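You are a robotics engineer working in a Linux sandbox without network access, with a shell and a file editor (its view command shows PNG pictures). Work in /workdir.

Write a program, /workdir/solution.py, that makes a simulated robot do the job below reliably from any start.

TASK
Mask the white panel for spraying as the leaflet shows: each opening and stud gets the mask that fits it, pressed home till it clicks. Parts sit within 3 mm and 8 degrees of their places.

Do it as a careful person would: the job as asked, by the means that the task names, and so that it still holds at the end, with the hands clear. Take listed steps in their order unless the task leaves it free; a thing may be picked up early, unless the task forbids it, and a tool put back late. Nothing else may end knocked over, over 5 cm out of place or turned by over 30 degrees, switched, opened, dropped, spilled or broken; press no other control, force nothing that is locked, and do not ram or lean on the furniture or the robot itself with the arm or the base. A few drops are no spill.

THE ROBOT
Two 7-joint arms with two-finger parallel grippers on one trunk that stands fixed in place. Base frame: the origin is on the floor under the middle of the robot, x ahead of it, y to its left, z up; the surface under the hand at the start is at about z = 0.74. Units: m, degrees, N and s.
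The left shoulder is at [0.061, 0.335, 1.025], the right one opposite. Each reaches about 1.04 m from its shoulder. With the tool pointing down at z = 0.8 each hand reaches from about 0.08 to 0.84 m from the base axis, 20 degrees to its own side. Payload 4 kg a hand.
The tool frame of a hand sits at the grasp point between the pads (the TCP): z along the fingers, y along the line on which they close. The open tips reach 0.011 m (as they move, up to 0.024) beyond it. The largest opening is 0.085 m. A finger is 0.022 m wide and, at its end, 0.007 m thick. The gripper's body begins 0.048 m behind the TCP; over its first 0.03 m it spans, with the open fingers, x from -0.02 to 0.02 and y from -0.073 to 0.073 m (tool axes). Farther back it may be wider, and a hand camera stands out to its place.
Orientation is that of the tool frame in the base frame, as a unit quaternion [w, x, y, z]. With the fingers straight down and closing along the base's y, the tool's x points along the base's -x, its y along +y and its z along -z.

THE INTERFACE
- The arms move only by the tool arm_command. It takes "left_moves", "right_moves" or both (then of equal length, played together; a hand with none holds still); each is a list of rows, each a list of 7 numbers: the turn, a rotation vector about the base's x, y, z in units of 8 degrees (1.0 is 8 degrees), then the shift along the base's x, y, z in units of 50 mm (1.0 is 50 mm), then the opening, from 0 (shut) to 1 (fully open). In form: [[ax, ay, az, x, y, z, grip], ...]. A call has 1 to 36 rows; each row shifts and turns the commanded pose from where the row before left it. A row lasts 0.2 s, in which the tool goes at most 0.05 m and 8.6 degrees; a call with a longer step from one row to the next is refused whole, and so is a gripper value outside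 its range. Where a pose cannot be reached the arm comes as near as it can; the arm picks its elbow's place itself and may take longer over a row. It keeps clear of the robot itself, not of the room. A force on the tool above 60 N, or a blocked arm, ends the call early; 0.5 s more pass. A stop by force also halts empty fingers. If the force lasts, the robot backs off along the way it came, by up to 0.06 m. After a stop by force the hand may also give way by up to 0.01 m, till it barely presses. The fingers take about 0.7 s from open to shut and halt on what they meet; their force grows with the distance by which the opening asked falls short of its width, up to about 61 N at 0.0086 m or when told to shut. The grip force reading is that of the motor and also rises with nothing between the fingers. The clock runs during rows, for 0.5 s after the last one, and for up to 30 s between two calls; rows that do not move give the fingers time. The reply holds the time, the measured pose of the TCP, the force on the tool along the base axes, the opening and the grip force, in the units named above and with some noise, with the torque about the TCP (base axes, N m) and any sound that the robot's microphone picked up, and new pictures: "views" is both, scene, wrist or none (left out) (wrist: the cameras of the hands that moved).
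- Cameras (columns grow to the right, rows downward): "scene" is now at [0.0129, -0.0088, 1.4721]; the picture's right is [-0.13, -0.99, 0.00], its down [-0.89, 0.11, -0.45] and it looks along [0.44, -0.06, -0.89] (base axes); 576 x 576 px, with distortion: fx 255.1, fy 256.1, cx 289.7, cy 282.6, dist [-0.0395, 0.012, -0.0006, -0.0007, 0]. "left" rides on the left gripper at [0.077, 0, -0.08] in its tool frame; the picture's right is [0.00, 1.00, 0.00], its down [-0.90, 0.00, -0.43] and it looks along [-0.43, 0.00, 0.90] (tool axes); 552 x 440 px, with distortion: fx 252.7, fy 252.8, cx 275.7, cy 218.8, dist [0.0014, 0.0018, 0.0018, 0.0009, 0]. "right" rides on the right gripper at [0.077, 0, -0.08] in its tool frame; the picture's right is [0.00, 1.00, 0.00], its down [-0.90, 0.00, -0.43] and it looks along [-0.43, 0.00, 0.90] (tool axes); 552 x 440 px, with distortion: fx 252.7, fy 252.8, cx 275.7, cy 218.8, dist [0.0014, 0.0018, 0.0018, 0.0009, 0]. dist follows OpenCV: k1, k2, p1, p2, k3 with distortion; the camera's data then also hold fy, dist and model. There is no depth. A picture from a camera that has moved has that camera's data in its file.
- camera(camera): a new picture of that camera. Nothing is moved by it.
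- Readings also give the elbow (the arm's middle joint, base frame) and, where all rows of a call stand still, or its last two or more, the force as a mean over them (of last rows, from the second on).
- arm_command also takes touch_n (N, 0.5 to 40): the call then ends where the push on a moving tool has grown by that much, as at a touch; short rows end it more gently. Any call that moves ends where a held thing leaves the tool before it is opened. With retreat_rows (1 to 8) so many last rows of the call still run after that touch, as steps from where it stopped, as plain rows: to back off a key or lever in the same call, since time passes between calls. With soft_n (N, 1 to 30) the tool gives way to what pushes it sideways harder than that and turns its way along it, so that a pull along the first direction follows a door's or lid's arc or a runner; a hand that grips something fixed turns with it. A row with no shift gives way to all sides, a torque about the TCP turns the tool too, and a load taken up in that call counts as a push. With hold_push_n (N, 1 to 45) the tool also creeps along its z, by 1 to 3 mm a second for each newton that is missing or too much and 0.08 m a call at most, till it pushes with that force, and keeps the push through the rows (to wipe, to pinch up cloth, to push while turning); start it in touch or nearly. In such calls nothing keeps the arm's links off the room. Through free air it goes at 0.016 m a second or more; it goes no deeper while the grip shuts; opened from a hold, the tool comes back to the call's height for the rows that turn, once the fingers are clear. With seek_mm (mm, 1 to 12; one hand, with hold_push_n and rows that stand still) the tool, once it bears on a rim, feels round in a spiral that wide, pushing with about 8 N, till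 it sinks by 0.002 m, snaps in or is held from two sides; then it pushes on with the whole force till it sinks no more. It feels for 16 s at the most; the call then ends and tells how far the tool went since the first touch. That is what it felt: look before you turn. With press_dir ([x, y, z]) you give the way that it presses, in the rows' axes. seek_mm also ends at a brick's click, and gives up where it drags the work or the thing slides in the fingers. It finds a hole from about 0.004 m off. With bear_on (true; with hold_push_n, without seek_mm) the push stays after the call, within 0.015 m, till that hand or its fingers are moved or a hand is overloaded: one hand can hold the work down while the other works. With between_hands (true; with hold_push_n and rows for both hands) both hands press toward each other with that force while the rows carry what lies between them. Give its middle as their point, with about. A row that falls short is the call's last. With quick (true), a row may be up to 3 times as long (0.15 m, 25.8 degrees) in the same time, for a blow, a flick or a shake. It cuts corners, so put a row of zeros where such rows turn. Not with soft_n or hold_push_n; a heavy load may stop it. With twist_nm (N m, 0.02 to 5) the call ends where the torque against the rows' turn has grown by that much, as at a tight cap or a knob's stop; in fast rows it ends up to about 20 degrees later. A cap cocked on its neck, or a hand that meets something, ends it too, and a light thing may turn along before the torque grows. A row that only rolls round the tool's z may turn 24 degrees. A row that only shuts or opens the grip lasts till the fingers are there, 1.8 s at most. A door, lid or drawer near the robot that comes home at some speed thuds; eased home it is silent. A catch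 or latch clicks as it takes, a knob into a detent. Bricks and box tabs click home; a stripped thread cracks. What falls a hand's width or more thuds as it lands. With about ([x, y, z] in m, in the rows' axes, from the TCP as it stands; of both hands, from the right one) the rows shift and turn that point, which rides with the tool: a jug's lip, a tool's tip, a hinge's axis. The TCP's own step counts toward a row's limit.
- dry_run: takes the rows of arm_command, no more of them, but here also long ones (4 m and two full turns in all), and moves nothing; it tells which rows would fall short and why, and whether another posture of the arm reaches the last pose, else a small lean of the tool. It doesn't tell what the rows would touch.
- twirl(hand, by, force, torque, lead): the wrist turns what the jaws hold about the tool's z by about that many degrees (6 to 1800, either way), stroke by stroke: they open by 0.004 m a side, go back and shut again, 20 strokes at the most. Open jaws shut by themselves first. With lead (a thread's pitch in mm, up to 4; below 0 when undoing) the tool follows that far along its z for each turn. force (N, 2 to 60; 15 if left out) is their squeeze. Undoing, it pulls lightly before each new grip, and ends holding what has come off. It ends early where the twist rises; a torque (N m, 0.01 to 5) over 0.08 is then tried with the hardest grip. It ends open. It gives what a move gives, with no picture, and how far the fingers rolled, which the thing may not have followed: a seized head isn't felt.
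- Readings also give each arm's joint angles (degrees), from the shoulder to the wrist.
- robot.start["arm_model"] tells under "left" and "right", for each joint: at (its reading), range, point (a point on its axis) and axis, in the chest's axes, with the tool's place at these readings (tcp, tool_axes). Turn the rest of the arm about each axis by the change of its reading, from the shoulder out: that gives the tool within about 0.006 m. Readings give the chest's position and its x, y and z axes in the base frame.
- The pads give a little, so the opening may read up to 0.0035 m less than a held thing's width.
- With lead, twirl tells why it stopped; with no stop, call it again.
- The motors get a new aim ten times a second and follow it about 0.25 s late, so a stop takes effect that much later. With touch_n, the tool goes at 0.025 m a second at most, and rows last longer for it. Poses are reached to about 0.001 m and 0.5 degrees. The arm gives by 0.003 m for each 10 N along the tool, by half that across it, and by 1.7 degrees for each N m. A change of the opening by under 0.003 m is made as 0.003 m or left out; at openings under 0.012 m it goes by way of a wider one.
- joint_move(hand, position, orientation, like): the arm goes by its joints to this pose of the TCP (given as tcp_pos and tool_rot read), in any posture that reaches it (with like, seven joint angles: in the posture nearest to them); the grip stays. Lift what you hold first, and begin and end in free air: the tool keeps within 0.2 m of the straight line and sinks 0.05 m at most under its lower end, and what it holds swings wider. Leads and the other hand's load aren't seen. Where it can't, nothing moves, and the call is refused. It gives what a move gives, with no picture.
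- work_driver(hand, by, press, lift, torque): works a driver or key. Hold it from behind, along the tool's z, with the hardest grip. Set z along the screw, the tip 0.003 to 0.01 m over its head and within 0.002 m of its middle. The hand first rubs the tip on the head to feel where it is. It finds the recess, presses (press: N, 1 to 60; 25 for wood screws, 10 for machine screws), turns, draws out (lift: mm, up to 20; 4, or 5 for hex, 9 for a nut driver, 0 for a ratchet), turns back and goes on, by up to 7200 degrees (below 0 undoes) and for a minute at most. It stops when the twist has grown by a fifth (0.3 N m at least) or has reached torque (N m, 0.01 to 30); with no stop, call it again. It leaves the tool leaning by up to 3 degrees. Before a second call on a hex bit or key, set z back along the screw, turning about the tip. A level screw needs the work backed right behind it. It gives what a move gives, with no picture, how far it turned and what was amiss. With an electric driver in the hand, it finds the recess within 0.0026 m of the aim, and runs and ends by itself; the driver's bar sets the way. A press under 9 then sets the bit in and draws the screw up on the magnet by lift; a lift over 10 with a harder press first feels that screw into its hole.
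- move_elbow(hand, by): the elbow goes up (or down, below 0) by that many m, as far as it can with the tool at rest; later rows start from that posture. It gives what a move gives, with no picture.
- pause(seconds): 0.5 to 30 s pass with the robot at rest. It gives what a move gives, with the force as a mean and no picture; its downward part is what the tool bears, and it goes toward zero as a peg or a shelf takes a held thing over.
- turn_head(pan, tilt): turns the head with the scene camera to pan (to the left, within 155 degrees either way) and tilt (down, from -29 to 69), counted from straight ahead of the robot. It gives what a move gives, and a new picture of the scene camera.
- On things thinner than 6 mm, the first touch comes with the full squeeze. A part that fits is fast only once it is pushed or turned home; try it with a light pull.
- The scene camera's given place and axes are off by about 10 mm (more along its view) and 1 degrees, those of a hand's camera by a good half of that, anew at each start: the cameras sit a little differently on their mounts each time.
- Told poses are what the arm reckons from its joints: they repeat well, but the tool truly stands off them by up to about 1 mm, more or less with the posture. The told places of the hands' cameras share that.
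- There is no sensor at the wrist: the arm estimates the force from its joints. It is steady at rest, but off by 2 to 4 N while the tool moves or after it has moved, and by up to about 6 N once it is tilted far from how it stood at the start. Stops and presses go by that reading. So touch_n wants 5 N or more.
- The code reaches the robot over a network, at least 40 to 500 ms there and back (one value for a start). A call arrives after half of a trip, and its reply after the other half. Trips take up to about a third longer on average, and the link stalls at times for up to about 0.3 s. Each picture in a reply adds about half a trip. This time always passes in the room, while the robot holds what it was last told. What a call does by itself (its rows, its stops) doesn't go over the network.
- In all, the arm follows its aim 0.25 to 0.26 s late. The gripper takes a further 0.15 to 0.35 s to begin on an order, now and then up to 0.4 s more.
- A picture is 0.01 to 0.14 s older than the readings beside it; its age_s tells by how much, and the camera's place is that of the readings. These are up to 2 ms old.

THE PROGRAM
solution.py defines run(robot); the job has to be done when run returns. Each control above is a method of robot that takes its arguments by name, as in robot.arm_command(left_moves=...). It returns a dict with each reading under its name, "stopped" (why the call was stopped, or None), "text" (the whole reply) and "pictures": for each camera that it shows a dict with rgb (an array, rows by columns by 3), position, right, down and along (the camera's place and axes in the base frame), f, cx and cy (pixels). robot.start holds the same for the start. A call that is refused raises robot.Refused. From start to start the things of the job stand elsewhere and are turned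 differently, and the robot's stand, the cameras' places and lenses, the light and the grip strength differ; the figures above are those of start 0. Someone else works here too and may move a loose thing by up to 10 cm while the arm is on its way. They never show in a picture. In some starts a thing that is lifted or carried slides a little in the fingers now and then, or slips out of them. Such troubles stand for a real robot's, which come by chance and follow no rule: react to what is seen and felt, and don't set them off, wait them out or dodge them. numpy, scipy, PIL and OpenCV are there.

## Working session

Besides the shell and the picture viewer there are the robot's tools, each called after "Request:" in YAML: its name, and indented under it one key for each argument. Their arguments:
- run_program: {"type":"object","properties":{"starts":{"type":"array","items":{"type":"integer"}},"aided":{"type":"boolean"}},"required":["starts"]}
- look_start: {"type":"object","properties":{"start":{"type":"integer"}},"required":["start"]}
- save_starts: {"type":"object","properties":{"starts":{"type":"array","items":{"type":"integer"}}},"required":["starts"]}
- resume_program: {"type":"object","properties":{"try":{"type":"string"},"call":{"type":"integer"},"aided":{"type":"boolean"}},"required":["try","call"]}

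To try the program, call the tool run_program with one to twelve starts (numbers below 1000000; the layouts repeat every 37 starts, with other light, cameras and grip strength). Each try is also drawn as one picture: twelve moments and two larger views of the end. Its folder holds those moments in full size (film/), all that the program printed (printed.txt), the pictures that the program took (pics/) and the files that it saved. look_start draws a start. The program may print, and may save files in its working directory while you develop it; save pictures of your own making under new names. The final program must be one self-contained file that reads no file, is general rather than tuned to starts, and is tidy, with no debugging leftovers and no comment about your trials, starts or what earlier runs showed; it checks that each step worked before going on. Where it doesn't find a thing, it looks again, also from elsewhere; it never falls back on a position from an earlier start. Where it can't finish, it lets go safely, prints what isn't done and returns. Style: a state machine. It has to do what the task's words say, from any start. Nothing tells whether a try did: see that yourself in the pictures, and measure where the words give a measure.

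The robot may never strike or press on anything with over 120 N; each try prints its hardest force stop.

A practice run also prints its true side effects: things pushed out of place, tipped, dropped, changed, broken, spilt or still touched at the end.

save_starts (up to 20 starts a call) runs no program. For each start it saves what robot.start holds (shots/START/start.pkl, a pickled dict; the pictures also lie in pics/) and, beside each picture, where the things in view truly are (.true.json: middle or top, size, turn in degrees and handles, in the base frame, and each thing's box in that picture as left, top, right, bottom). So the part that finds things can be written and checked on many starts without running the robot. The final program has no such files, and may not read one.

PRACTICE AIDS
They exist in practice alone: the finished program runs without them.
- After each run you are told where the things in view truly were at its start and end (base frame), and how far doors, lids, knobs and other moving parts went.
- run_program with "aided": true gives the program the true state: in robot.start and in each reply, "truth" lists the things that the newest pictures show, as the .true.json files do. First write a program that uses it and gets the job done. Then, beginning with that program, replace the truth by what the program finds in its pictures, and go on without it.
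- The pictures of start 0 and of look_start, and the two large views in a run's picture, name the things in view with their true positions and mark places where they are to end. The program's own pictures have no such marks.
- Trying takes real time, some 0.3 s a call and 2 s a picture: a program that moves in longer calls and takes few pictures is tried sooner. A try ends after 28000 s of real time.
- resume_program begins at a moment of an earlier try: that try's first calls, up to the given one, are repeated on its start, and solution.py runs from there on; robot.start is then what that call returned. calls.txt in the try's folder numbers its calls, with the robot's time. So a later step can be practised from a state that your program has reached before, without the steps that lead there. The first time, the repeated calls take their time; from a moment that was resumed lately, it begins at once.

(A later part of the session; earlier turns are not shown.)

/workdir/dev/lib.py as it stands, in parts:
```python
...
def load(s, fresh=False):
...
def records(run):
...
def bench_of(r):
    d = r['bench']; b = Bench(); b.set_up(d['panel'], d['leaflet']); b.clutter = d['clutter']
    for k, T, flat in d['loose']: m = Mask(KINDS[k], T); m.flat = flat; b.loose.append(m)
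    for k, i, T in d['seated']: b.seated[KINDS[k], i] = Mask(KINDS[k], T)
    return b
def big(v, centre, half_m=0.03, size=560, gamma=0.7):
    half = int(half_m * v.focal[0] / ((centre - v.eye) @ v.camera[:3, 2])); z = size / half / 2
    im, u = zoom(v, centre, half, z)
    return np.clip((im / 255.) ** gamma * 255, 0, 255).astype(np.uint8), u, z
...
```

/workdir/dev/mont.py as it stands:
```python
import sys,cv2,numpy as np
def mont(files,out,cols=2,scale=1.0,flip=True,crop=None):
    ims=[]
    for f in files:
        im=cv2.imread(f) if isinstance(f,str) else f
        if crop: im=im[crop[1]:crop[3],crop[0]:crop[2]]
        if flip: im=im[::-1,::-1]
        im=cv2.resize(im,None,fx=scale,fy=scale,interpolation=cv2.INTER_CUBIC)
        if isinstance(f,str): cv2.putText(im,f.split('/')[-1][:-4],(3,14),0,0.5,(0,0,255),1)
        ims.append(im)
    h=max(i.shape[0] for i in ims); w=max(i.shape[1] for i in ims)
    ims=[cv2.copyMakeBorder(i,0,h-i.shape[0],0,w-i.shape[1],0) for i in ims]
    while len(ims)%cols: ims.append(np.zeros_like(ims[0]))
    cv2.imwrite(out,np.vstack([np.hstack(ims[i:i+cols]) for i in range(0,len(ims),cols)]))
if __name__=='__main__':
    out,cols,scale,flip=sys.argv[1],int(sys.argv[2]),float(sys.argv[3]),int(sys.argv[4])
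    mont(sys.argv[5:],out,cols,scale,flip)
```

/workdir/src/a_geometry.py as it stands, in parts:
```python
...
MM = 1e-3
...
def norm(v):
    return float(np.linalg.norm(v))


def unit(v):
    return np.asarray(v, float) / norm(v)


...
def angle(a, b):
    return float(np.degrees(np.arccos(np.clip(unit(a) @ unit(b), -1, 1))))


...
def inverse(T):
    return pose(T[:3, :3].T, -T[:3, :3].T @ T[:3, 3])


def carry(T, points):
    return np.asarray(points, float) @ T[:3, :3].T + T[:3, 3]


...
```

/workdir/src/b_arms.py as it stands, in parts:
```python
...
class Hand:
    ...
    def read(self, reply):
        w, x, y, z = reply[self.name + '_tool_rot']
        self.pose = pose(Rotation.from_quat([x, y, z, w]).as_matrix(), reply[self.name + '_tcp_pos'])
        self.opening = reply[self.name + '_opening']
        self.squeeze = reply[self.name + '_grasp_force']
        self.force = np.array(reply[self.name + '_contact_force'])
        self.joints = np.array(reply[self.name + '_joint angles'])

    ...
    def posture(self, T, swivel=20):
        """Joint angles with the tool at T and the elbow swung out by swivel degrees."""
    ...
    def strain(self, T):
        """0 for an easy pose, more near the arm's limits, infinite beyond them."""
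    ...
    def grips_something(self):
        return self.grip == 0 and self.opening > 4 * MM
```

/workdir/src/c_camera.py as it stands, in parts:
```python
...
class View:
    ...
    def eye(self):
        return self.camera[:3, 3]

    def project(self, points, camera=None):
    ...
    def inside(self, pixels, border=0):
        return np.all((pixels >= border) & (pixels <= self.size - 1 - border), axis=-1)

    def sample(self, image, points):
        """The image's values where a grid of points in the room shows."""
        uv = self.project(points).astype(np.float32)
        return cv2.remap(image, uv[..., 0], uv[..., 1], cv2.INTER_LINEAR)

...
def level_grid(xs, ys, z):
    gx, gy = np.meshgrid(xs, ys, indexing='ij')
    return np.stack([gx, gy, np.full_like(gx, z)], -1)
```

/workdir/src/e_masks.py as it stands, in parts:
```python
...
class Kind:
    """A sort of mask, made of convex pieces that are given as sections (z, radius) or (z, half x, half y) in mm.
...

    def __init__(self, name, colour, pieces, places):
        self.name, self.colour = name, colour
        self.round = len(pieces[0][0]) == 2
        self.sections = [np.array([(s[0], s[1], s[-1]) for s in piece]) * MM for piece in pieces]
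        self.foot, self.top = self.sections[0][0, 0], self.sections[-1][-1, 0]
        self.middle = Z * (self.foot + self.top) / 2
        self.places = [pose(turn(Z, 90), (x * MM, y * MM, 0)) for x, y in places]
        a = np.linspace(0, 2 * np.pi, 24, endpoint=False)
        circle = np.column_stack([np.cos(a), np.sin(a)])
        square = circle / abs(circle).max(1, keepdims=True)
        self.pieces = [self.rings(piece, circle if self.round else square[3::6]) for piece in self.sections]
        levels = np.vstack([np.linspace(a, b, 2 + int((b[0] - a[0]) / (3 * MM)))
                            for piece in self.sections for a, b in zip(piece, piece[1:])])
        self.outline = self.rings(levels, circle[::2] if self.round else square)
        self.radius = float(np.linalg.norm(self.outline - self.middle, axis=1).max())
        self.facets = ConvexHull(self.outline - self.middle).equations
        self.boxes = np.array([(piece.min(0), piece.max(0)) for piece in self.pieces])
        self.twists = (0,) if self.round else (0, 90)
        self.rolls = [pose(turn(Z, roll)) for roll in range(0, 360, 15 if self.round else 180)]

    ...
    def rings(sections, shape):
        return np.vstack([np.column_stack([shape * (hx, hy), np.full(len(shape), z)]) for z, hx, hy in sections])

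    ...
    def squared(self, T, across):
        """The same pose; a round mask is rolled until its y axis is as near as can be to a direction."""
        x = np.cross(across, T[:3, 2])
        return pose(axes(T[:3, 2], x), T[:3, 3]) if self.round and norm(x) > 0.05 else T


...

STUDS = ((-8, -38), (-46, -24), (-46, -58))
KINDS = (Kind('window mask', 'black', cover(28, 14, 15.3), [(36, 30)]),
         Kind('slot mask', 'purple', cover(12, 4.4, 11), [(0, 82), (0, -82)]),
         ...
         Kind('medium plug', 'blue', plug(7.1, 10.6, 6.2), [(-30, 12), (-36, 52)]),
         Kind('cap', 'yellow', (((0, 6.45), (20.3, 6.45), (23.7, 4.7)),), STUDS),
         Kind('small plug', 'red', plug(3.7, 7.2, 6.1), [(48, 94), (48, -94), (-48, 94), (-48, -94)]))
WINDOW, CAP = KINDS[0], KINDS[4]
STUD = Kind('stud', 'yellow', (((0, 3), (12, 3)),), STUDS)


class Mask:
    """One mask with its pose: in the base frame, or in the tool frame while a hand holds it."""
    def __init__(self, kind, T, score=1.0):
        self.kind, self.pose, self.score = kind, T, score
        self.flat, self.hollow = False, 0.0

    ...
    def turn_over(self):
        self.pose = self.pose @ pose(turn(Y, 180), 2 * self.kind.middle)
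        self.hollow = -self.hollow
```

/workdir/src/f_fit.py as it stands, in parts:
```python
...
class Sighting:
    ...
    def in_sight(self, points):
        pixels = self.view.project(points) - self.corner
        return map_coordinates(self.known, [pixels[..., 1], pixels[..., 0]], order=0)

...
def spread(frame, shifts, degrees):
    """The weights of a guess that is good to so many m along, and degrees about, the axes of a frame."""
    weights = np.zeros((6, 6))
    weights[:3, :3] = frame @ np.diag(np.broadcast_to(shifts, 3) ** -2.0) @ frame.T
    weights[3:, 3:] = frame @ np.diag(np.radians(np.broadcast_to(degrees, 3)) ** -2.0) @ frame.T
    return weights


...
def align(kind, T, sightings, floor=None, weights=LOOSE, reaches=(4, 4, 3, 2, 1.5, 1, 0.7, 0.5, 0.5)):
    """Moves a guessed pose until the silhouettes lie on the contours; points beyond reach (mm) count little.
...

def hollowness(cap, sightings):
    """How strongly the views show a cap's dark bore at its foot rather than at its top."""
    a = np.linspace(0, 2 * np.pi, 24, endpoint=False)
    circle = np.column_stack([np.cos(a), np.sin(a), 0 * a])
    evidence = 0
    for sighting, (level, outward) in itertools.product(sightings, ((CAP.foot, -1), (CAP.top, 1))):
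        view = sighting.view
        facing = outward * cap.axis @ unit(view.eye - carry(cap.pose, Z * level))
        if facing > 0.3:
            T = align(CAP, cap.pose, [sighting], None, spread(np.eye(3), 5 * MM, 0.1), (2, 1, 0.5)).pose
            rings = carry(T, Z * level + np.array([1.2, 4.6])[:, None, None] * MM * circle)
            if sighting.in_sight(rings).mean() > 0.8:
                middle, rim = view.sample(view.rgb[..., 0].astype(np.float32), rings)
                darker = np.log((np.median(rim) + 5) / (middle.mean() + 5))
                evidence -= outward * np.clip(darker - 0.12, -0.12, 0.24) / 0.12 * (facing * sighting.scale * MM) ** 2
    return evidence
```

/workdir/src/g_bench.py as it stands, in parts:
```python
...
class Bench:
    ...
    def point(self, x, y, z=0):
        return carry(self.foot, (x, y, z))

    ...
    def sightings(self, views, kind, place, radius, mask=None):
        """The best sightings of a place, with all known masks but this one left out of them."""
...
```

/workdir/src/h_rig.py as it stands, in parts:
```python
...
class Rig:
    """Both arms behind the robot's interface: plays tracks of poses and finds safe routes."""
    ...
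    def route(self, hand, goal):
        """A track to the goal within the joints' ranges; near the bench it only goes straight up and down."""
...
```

View /workdir/runs/012_start12/film.png

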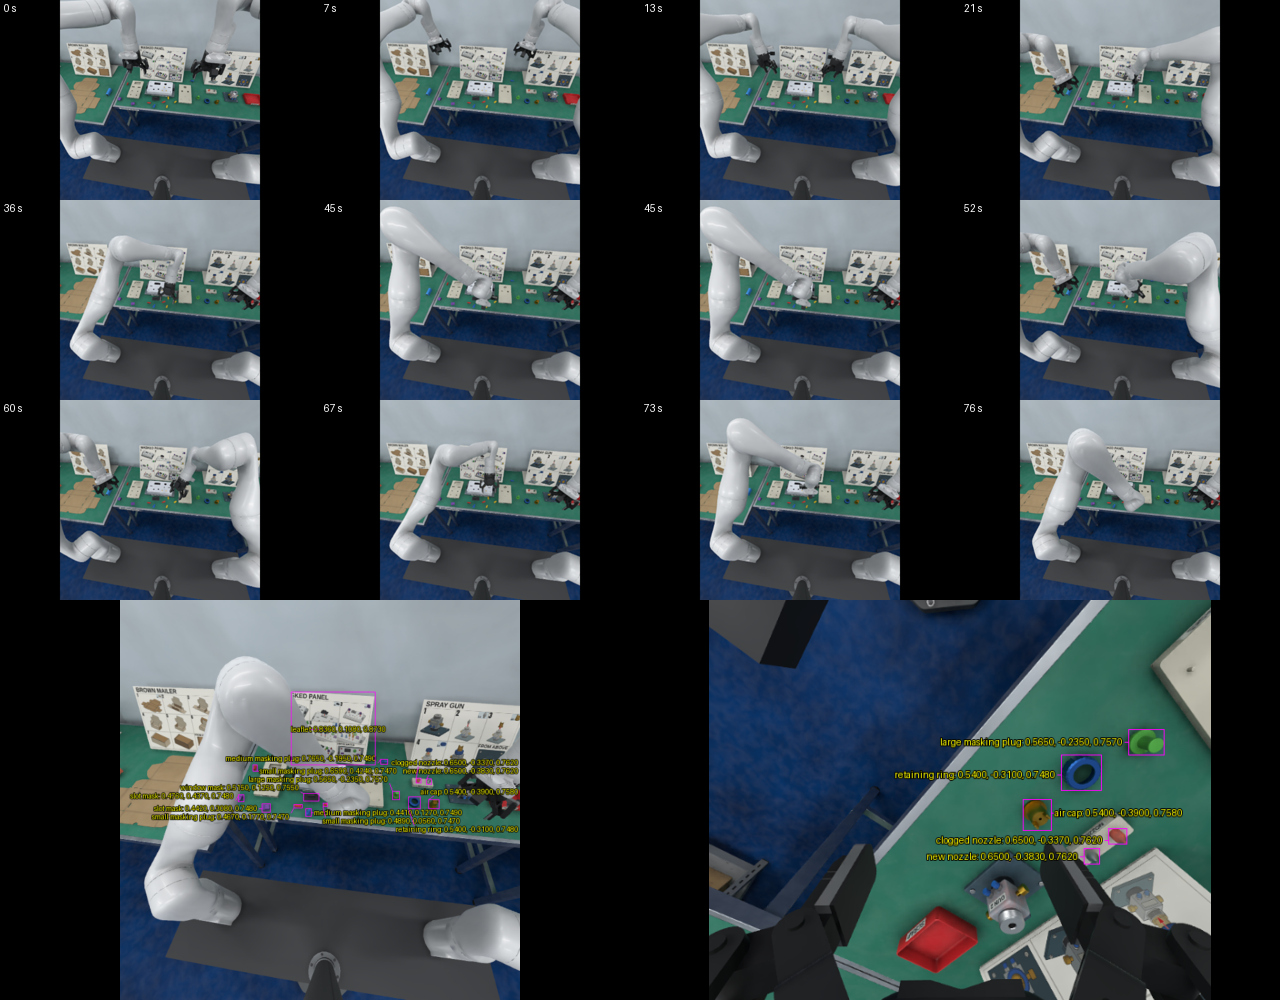

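```bash
cd /workdir; cat > /tmp/t.py <<'E'
import sys; sys.path.insert(0,'dev')
from lib import *
d=pickle.load(open('runs/012_start11/caps.pkl','rb')); b=bench_of(d)
rig=Rig(FakeRobot,b)
l=[l for l in d['looks'] if l['view']['hand']=='left']
h=rig.hands[0]; h.pose=h.park
for g in l:
  h.joints=h.posture(h.pose); print()
  for T in rig.route(h,g['view']['tool']): print(T[:3,3].round(3),h.posture(T).round(),h.strain(T))
  h.pose=T
R=records('012_start12')[0]
ims=[v.rgb for v in R['views']]
print(len(ims)); 
for o in R['truth']: print(o['name'],o['centre'])
mont([R['views'][i].rgb for i in (0,1,4,5,10,11)],'/tmp/m.png',3,1)
E
python3 /tmp/t.py; grep -A3 "small" runs/012_start12/*.txt | head -5 | cut -c1-300
```

```text
[0.402 0.389 0.957] [-58.  19. -60. 112.  17.  59. 113.] 0.0
[0.405 0.378 0.953] [-58.  19. -60. 112.  16.  58. 105.] 0.0
[0.407 0.366 0.95 ] [-57.  19. -60. 113.  15.  56.  97.] 0.0
[0.41  0.355 0.946] [-56.  19. -60. 114.  14.  54.  90.] 0.0
[0.412 0.344 0.943] [-55.  19. -59. 115.  12.  52.  82.] 0.0
[0.415 0.333 0.939] [-54.  20. -59. 115.  11.  51.  75.] 7.657064577972782e-05
[0.417 0.322 0.936] [-53.  20. -58. 116.  10.  49.  67.] 0.0010696501625795168
[0.419 0.311 0.933] [-52.  20. -58. 117.   9.  47.  60.] 0.0032289699944645796
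[0.422 0.299 0.929] [-50.  20. -57. 117.   7.  45.  53.] 0.00656809315845486
[0.424 0.288 0.926] [-49.  21. -56. 118.   6.  43.  45.] 0.01108757928340508
[0.427 0.277 0.922] [-48.  21. -55. 119.   4.  41.  38.] 0.01677365207970023
[0.429 0.266 0.919] [-46.  21. -54. 120.   3.  39.  32.] 0.02359689810234956
[0.432 0.255 0.916] [-45.  22. -53. 120.   1.  36.  25.] 0.031511024007873194
[0.434 0.244 0.912] [-43.  22. -52. 121.  -1.  34.  18.] 0.04045170601543349
[0.436 0.232 0.909] [-41.  23. -51. 122.  -3.  32.  12.] 0.05033557272554984
[0.439 0.221 0.905] [-39.  23. -50. 122.  -5.  30.   6.] 0.074547946320797
[0.441 0.21  0.902] [-38.  24. -49. 123.  -8.  27.   0.] 0.1625944936117563
[0.444 0.199 0.898] [-36.  25. -48. 124. -11.  25.  -5.] 0.25109163013653535
[0.446 0.188 0.895] [-34.  26. -47. 124. -15.  23.  -9.] 0.33912057761463643
[0.448 0.176 0.892] [-32.  26. -45. 125. -19.  21. -13.] 0.42542302070513605
[0.451 0.165 0.888] [-30.  27. -44. 125. -25.  18. -15.] 0.5082452111929096
[0.453 0.154 0.885] [-28.  28. -43. 126. -32.  16. -16.] 0.5851196342541178
[0.456 0.143 0.881] [-26.  29. -42. 126. -41.  15. -16.] 0.6526184636533243
[0.458 0.132 0.878] [-24.  30. -40. 127. -51.  14. -13.] 0.7062581974091388
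[0.461 0.121 0.875] [-22.  31. -39. 127. -64.  13.  -9.] 0.7409994674535596
[0.463 0.109 0.871] [-20.  33. -38. 128. -77.  13.  -3.] 0.7527874085867761
[0.465 0.098 0.868] [-18.  34. -37. 128. -90.  13.   2.] 0.7405026101382316
[0.468 0.087 0.864] [ -17.   35.  -36.  128. -101.   15.    5.] 0.7064389713072002
[0.47  0.076 0.861] [ -15.   36.  -35.  128. -110.   16.    7.] 0.6547750117580393
[0.473 0.065 0.857] [ -13.   38.  -33.  128. -118.   18.    6.] 0.5897478976306283
[0.475 0.054 0.854] [ -11.   39.  -32.  128. -123.   20.    4.] 0.5147814628290501
[0.478 0.042 0.851] [  -9.   41.  -31.  128. -128.   23.    1.] 0.4324054655738001

[0.477 0.043 0.851] [  -8.   39.  -32.  127. -125.   18.    2.] 0.5559808636180086
[0.477 0.043 0.851] [  -7.   38.  -33.  125. -118.   13.    1.] 0.6758075773380161
[0.477 0.043 0.851] [  -6.   37.  -34.  123. -104.    9.   -8.] inf
[0.477 0.043 0.851] [ -5.  36. -35. 121. -69.   6. -37.] inf
[0.477 0.043 0.852] [ -4.  35. -35. 119. -24.   7. -77.] inf
[0.476 0.044 0.852] [ -2.  35. -35. 117.  -1.  11. -94.] inf
[0.476 0.044 0.852] [ -1.  35. -35. 115.   9.  15. -98.] 0.4994870972063128
[0.476 0.044 0.852] [  1.  35. -35. 112.  14.  20. -97.] 0.3440257082036656
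[0.476 0.044 0.852] [  3.  35. -35. 110.  17.  24. -94.] 0.18703368040788548
[0.475 0.044 0.853] [  5.  36. -34. 107.  19.  29. -89.] 0.030453009575076795
[0.475 0.045 0.853] [  7.  36. -34. 104.  21.  34. -84.] 0.0
[0.475 0.045 0.853] [  9.  37. -33. 102.  21.  38. -79.] 0.0
[0.475 0.045 0.853] [ 11.  38. -32.  99.  22.  43. -73.] 0.0
[0.475 0.045 0.853] [ 13.  39. -32.  96.  23.  47. -66.] 0.0
[0.474 0.045 0.854] [ 15.  40. -31.  93.  23.  52. -60.] 0.0
[0.474 0.045 0.854] [ 16.  41. -30.  90.  23.  56. -53.] 0.0
[0.474 0.046 0.854] [ 18.  42. -29.  87.  24.  61. -46.] 0.0
[0.474 0.046 0.854] [ 20.  44. -28.  84.  24.  65. -40.] 0.0
[0.473 0.046 0.854] [ 22.  46. -28.  81.  24.  69. -33.] 0.0
[0.473 0.046 0.855] [ 24.  47. -27.  77.  25.  73. -26.] 0.0
[0.473 0.046 0.855] [ 25.  49. -26.  74.  25.  78. -18.] 0.0
[0.473 0.047 0.855] [ 27.  51. -26.  71.  26.  82. -11.] 0.0
[0.473 0.047 0.855] [ 28.  53. -25.  67.  26.  86.  -4.] 0.0
[0.472 0.047 0.855] [ 30.  55. -24.  64.  26.  90.   3.] 0.011543682801434793
[0.472 0.047 0.856] [ 31.  57. -24.  60.  27.  94.  11.] 0.060485680857620586
12
window mask [0.515, 0.125, 0.755]
slot mask [0.476, 0.437, 0.748]
slot mask [0.442, 0.308, 0.748]
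large masking plug [0.565, -0.235, 0.757]
medium masking plug [0.441, 0.127, 0.749]
medium masking plug [0.765, -0.195, 0.749]
masking cap [0.536, 0.018, 0.746]
masking cap [0.448, 0.022, 0.746]
masking cap [0.503, -0.044, 0.746]
small masking plug [0.467, 0.177, 0.747]
small masking plug [0.659, 0.424, 0.747]
small masking plug [0.489, 0.056, 0.747]
leaflet [0.836, 0.108, 0.873]
sample cover [0.535, 0.56, 0.755]
brown mailer right inner wall [0.415, 0.643, 0.741]
brown mailer right wall top [0.415, 0.675, 0.741]
runs/012_start12/printed.txt:not done: 4 x small plug
runs/012_start12/printed.txt-END calls 41 sim 76 real 76 seated 0
```

View /tmp/m.png

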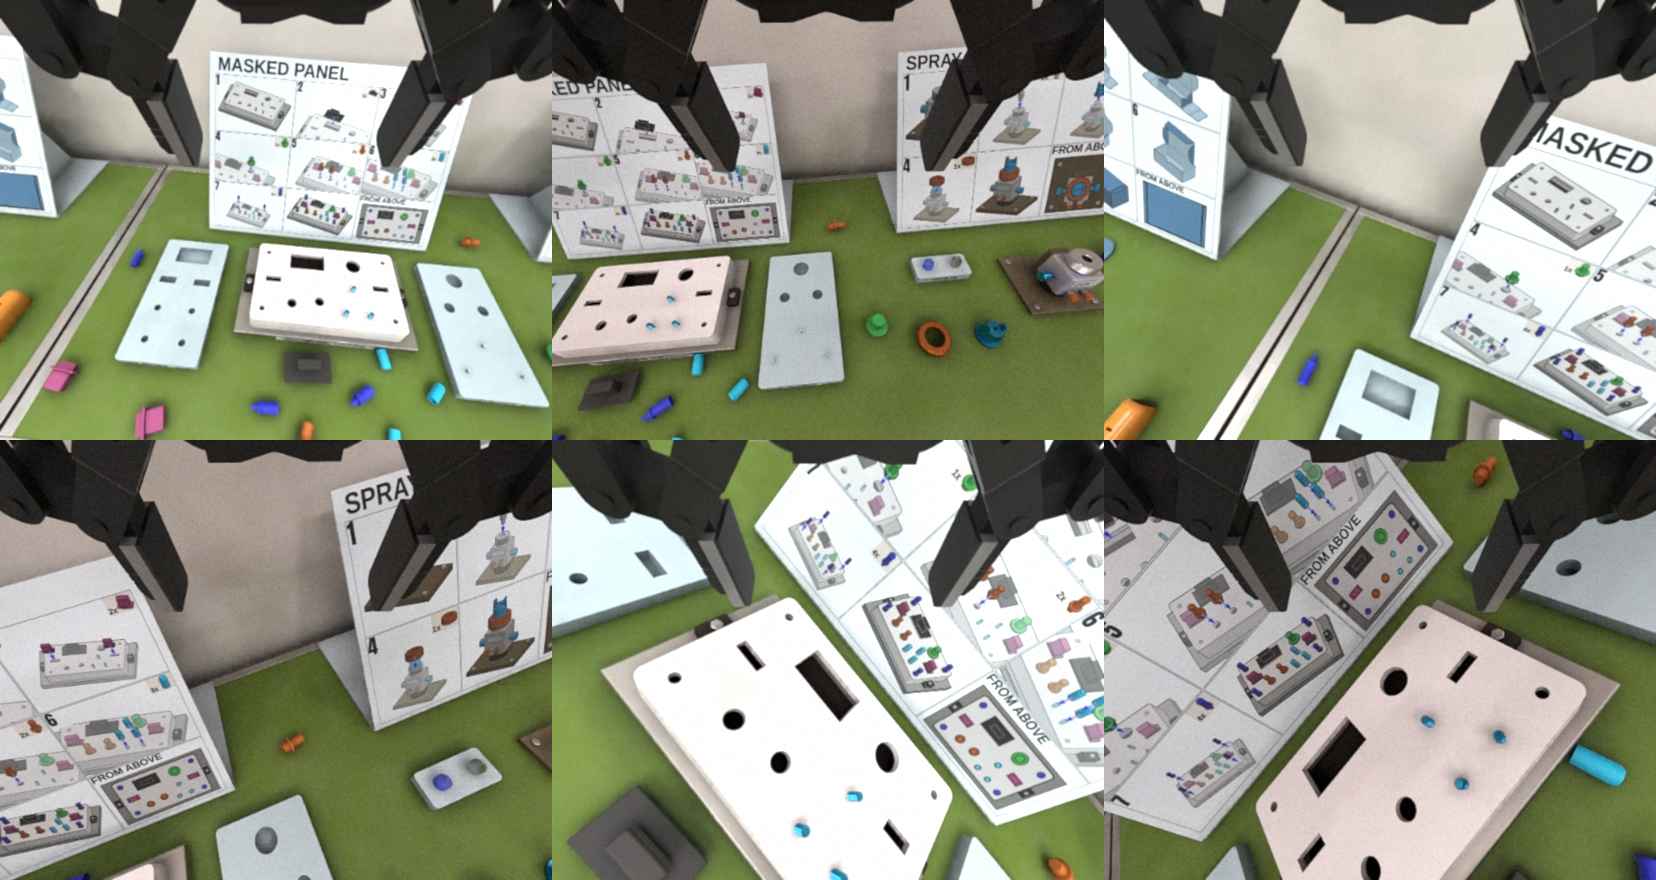

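```bash
cd /workdir; cat > /tmp/t.py <<'E'
import sys; sys.path.insert(0,'dev')
from lib import *
R=records('012_start12')[0]
d=pickle.load(open('runs/012_start12/caps.pkl','rb')); b=bench_of(d)
print(carry(inverse(b.foot), b.leaflets[-1][:3,3]))
p=b.point(0.085,0.07,0.007)
ims=[big(v,p,0.06,400,0.8)[0] for v in R['views'] if v.inside(v.project(p),-10)]
mont(ims,'/tmp/m.png',4,1,flip=False)
print([ (carry(inverse(b.foot),c.mean(0))/MM).round() for c in b.clutter])
E
python3 /tmp/t.py
```

```text
[0.116 0.008 0.   ]
[array([-88., 463.,  37.]), array([ -85., -411.,   37.]), array([ -84., -488.,   37.])]
```

View /tmp/m.png

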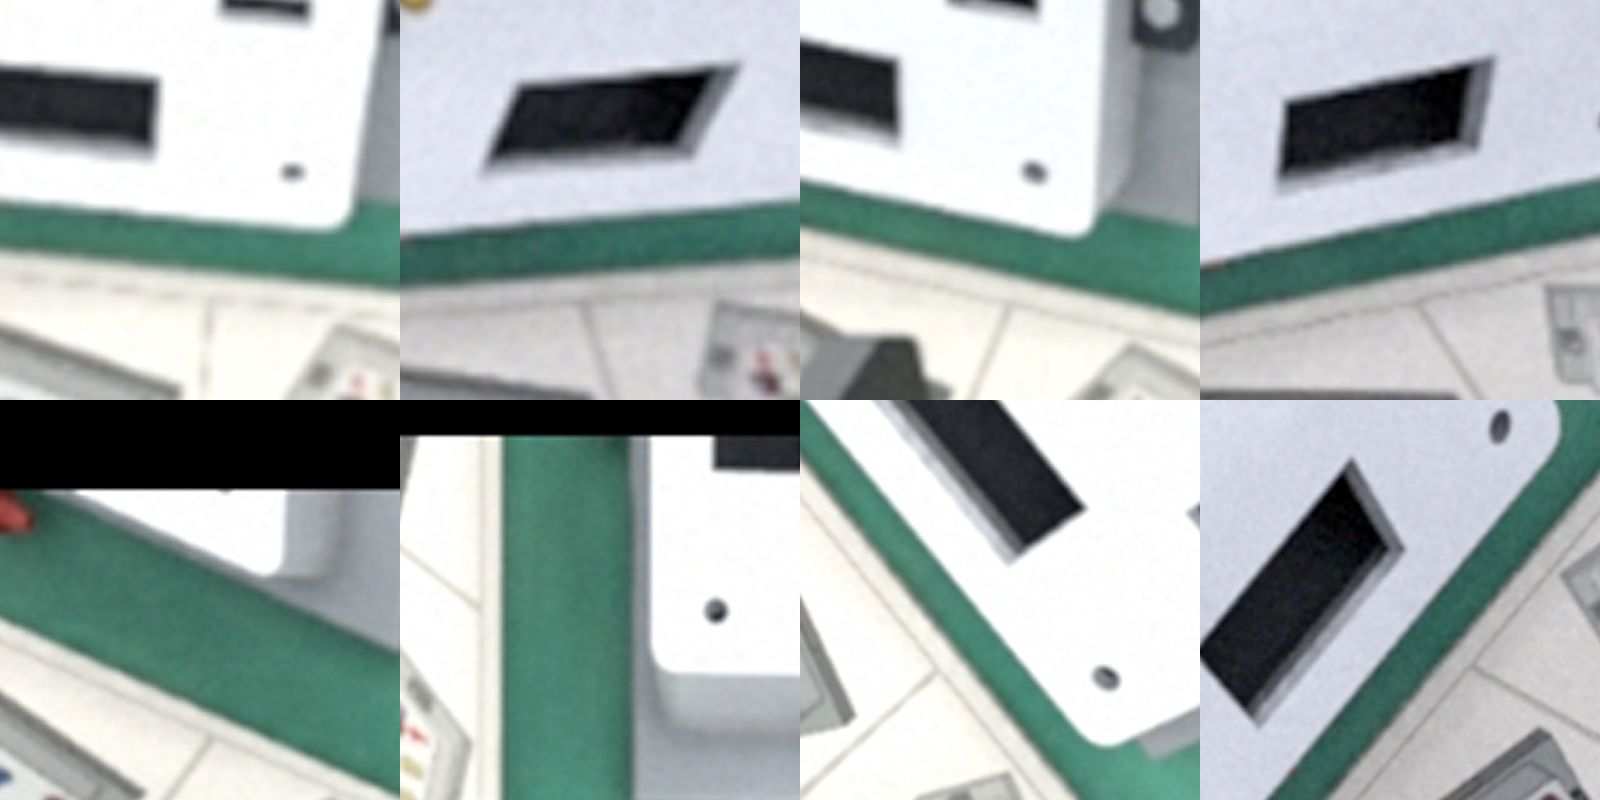

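```bash
cd /workdir; cat > /tmp/t.py <<'E'
import sys; sys.path.insert(0,'dev')
from lib import *
for r in records('010'):
    if r['state'] in ('seat','hand_over') and r['call']<420:
        print(r['call'],r['state'],[(v.hand.name[0],v.hand.posture(v.tool).round().astype(int).tolist(), round(angle(v.tool[:3,2],-Z))) for v in r['views'][:2]], end=' ')
        a,b=r['views'][:2]; print('askew %.0f'%angle((b.eye-a.tool[:3,3])*(1,1,0),a.tool[:3,1]))
E
python3 /tmp/t.py
```

```text
29 seat [('l', [30, 63, -22, 37, 20, 82, 47], 0), ('r', [-24, 68, -21, 79, -49, 66, 136], 66)] askew 90
32 seat [('l', [25, 59, -23, 48, 14, 72, 49], 8), ('r', [-30, 45, -29, 102, -46, 41, 121], 48)] askew 76
150 seat [('r', [14, 52, -25, 64, 21, 69, 53], 0), ('l', [64, 71, -21, 86, 95, 92, -153], 74)] askew 165
184 hand_over [('l', [7, 46, -28, 104, -58, 24, 119], 45), ('r', [-31, 37, -34, 110, -36, 46, -150], 45)] askew 60
195 seat [('r', [19, 51, -25, 66, 21, 67, 45], 0), ('l', [57, 65, -21, 113, 102, 90, -128], 72)] askew 165
242 hand_over [('l', [5, 48, -27, 106, -72, 27, -45], 50), ('r', [-32, 40, -31, 110, -42, 49, -141], 50)] askew 119
251 seat [('r', [0, 44, -29, 82, 23, 60, 56], 0), ('l', [70, 79, -20, 58, 93, 92, -136], 74)] askew 163
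282 seat [('r', [5, 48, -26, 71, 21, 65, 117], 0), ('l', [57, 64, -22, 94, 107, 77, -150], 66)] askew 119
311 hand_over [('r', [-24, 49, -27, 113, -57, 43, 145], 55), ('l', [-7, 43, -30, 110, -68, 36, -44], 55)] askew 89
319 seat [('l', [36, 53, -24, 59, 31, 71, 89], 10), ('r', [-22, 64, -22, 74, -33, 74, 131], 58)] askew 167
347 hand_over [('r', [-24, 49, -27, 112, -57, 43, -35], 55), ('l', [-7, 44, -29, 110, -69, 36, 47], 55)] askew 115
357 seat [('l', [27, 52, -25, 63, 21, 69, 99], 0), ('r', [-22, 65, -22, 73, -46, 75, -142], 68)] askew 148
389 hand_over [('r', [-21, 43, -30, 112, -46, 36, -52], 45), ('l', [-3, 38, -33, 106, -46, 31, 108], 45)] askew 88
401 hand_over [('r', [-21, 43, -30, 113, -47, 36, -42], 45), ('l', [-4, 38, -33, 107, -48, 31, 20], 45)] askew 123
411 seat [('l', [40, 56, -24, 54, 31, 74, 87], 10), ('r', [-34, 58, -24, 96, -42, 57, 139], 58)] askew 152
414 seat [('l', [37, 58, -23, 50, 22, 76, 95], 2), ('r', [-34, 58, -24, 96, -42, 58, 140], 58)] askew 151
```

```bash
cd /workdir; python3 - <<'E'
import re
def sub(f, a, b, n=1):
    s = open(f).read(); assert s.count(a) >= 1, (f, a); open(f, 'w').write(s.replace(a, b) if n == 0 else s.replace(a, b, n))
# kinds: squeeze and held shape
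sub('src/e_masks.py', '''    def __init__(self, name, colour, pieces, places):
        self.name, self.colour = name, colour
''', '''    def __init__(self, name, colour, pieces, places, oval=(1, 1)):
        self.name, self.colour = name, colour
        self.held, self.grip = self, 0.0
''')
sub('src/e_masks.py', "self.rings(piece, circle if self.round else square[3::6])", "self.rings(piece, circle * oval if self.round else square[3::6])")
sub('src/e_masks.py', "STUDS = ((-8, -38), (-46, -24), (-46, -58))\n", "STUDS, CAP_SHAPE = ((-8, -38), (-46, -24), (-46, -58)), (((0, 6.45), (20.3, 6.45), (23.7, 4.7)),)\n")
sub('src/e_masks.py', "Kind('cap', 'yellow', (((0, 6.45), (20.3, 6.45), (23.7, 4.7)),), STUDS)", "Kind('cap', 'yellow', CAP_SHAPE, STUDS)")
sub('src/e_masks.py', "STUD = Kind('stud', 'yellow', (((0, 3), (12, 3)),), STUDS)\n", """STUD = Kind('stud', 'yellow', (((0, 3), (13.5, 3)),), STUDS)
# A cap is hollow rubber: it is held lightly, and turns a little oval even so.
CAP.held, CAP.grip = Kind('cap', 'yellow', CAP_SHAPE, STUDS, (1.08, 0.87)), 10.4 * MM
""")
sub('src/b_arms.py', "return self.grip == 0 and self.opening > 4 * MM", "return self.opening > 4 * MM and self.squeeze > 1.5")
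s = open('src/f_fit.py').read()
s = s[:s.index('def hollowness')] + '''def roughness(view, cap):
    """How much the shade of a cap's top face departs from an even slope; a bore there makes it high."""
    spots = level_grid(np.arange(-1, 1.01, 0.125), np.arange(-1, 1.01, 0.125), 1).reshape(-1, 3)
    spots = spots[np.hypot(spots[:, 0], spots[:, 1]) <= 1]
    facing = CAP.squared(cap.pose, np.cross(cap.axis, view.eye - cap.middle))
    image = cv2.GaussianBlur(view.rgb[..., :2].mean(2).astype(np.float32), (0, 0), 0.5)
    shade = np.log(view.sample(image, carry(facing, spots * (3.5 * MM, 4.2 * MM, CAP.top))[None])[0] + 8)
    return float((shade - spots @ np.linalg.lstsq(spots, shade, rcond=None)[0]).std())


def hollowness(cap, sightings):
    """Above 0 if the views show a cap's bore at its foot and its taper at its top, below 0 for the reverse."""
    turned = Mask(CAP, cap.pose)
    turned.turn_over()
    evidence = 0
    for sighting in sightings:
        weight, facing = min(1, sighting.scale * MM / 1.4) ** 4, cap.axis @ unit(sighting.view.eye - cap.middle)
        ways = [align(CAP, way.pose, [sighting], None, spread(np.eye(3), 3 * MM, (0.1, 0.1, 3)), (2, 1, 0.5, 0.5))
                for way in (cap, turned)]
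        if sighting.in_sight(carry(cap.pose, CAP.outline)).mean() > 0.9:
            evidence += weight * np.clip((ways[0].score - ways[1].score) / 0.01, -1, 1)
        near = ways[int(facing < 0)]
        if abs(facing) > 0.35 and sighting.in_sight(carry(near.pose, CAP.outline[-12:])).mean() > 0.7:
            evidence -= weight * np.sign(facing) * np.clip((roughness(sighting.view, near) - 0.052) / 0.02, -1, 1.5)
    return evidence
'''
open('src/f_fit.py', 'w').write(s)
E
cat > dev/h4.py <<'E'
import sys; sys.path.insert(0,'dev')
from h1 import *
out={}
for i,(v,S,m,sign,el,ho,yaw,f) in enumerate(L):
    az=np.degrees(np.arctan2(*(-m.axis)[1::-1])); right=135<(az-yaw)%360<315
    out.setdefault(el,[]).append(round(hollowness(m,S)*(1 if right else -1),1))
print(out)
for run in ('012_start7','012_start9','012_start11','012_start12','012_start13','012_start17'):
    r=records(run)[0]; b=bench_of(pickle.load(open(f'runs/{run}/caps.pkl','rb'))); res=[]
    for m in b.loose:
        if m.kind is CAP:
            o=min((o for o in r['truth'] if o['name']=='masking cap'),key=lambda o:norm(m.middle-o['centre']))
            az=np.degrees(np.arctan2(*(-m.axis)[1::-1])); right=135<(az-o['yaw'])%360<315
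            S=b.sightings(r['views'],CAP,m.middle,2*CAP.radius,m)
            res.append(np.round([hollowness(m,[s])*(1 if right else -1) for s in S],2).tolist())
    print(run,res)
for r in records('010'):
    if r['load'] and r['load'][1]==4 and r['state']=='hand_over':
        n,k,T=r['load']; b=bench_of(r); m=Mask(CAP,r['views'][0].tool@T); S=b.sightings(r['views'],CAP,m.middle,0.026)
        o=min((o for o in r['truth'] if o['name']=='masking cap'),key=lambda o:norm(m.middle-o['centre']))
        az=np.degrees(np.arctan2(*(-m.axis)[1::-1]))
        print(r['call'],round((az-o['yaw'])%360),[round(hollowness(m,[s]),2) for s in S])
E
python3 dev/h4.py 2>&1 | sed 's/np.float64//g'
```

```text
{62: [(2.5), (1.4), (1.4), (1.8), (2.5), (1.9), 0, (1.5), (2.0), (2.5), (2.0), (2.5), (2.3), (2.0), (2.5), (2.5), (1.9), (2.5), (0.8), (1.3), (2.0), (2.5), (2.0), 0, (2.5), (2.0), (2.5), (2.0), (2.0), (2.5)], 42: [(2.0), (2.3), (1.6), (2.5), (1.5), (1.4), (2.0), (2.4), (1.4), (2.5), (2.5), (1.0), (2.5), (2.5), (2.0), (2.5), (1.4), (2.3), (1.5), (2.0), (2.5), (1.8), (1.8), (1.6), (2.4)]}
012_start7 [[0.23, 0.24, 0.03, 0.0, 0.08], [0.11, 0.15, 0.08, 0.17, 0.0], [0.0, 0.0, 0.13, 0.0, 0.11]]
012_start9 [[0.23, -0.01, 0.13], [1.0, 0.18, 0.05, 0.13, -0.0], [0.14, 0.82, 0.11, 0.05, 0.04]]
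012_start11 [[0.0, 0.38, 0.34, 0.02, 0.08], [0.17, 0.07, 0.09, 0.09], [0.04, 0.05, 0.18, 0.03]]
012_start12 [[0.22, 0.06, 0.0, 0.26, 0.08], [0.17, 0.11, 0.16, 0.03, 0.05], [1.0, 0.13, 0.03, 0.05, 0.12]]
012_start13 [[1.0, 0.36, 0.1, 0.36, 0.13], [0.05, 0.31, 0.14, 0.07], [0.15, 0.32, -0.0, 0.03, 0.0]]
012_start17 [[0.26, 0.04, 0.08, 0.01], [0.22, 0.07, 0.12, 0.0], [1.0, 0.17, 0.03, 0.19, 0.09]]
389 1 [0, (-1.26)]
401 16 [0, 0]
477 354 [(-1.5), 0]
492 72 [0, 0]
496 69 [0, (-0.5)]
499 73 [0, 0]
511 73 [0, 0]
536 72 [0, 0]
549 74 [0, (-1.5)]
552 74 [0, (-1.5)]
563 75 [0, (-1.5)]
578 73 [0, (-1.18)]
```

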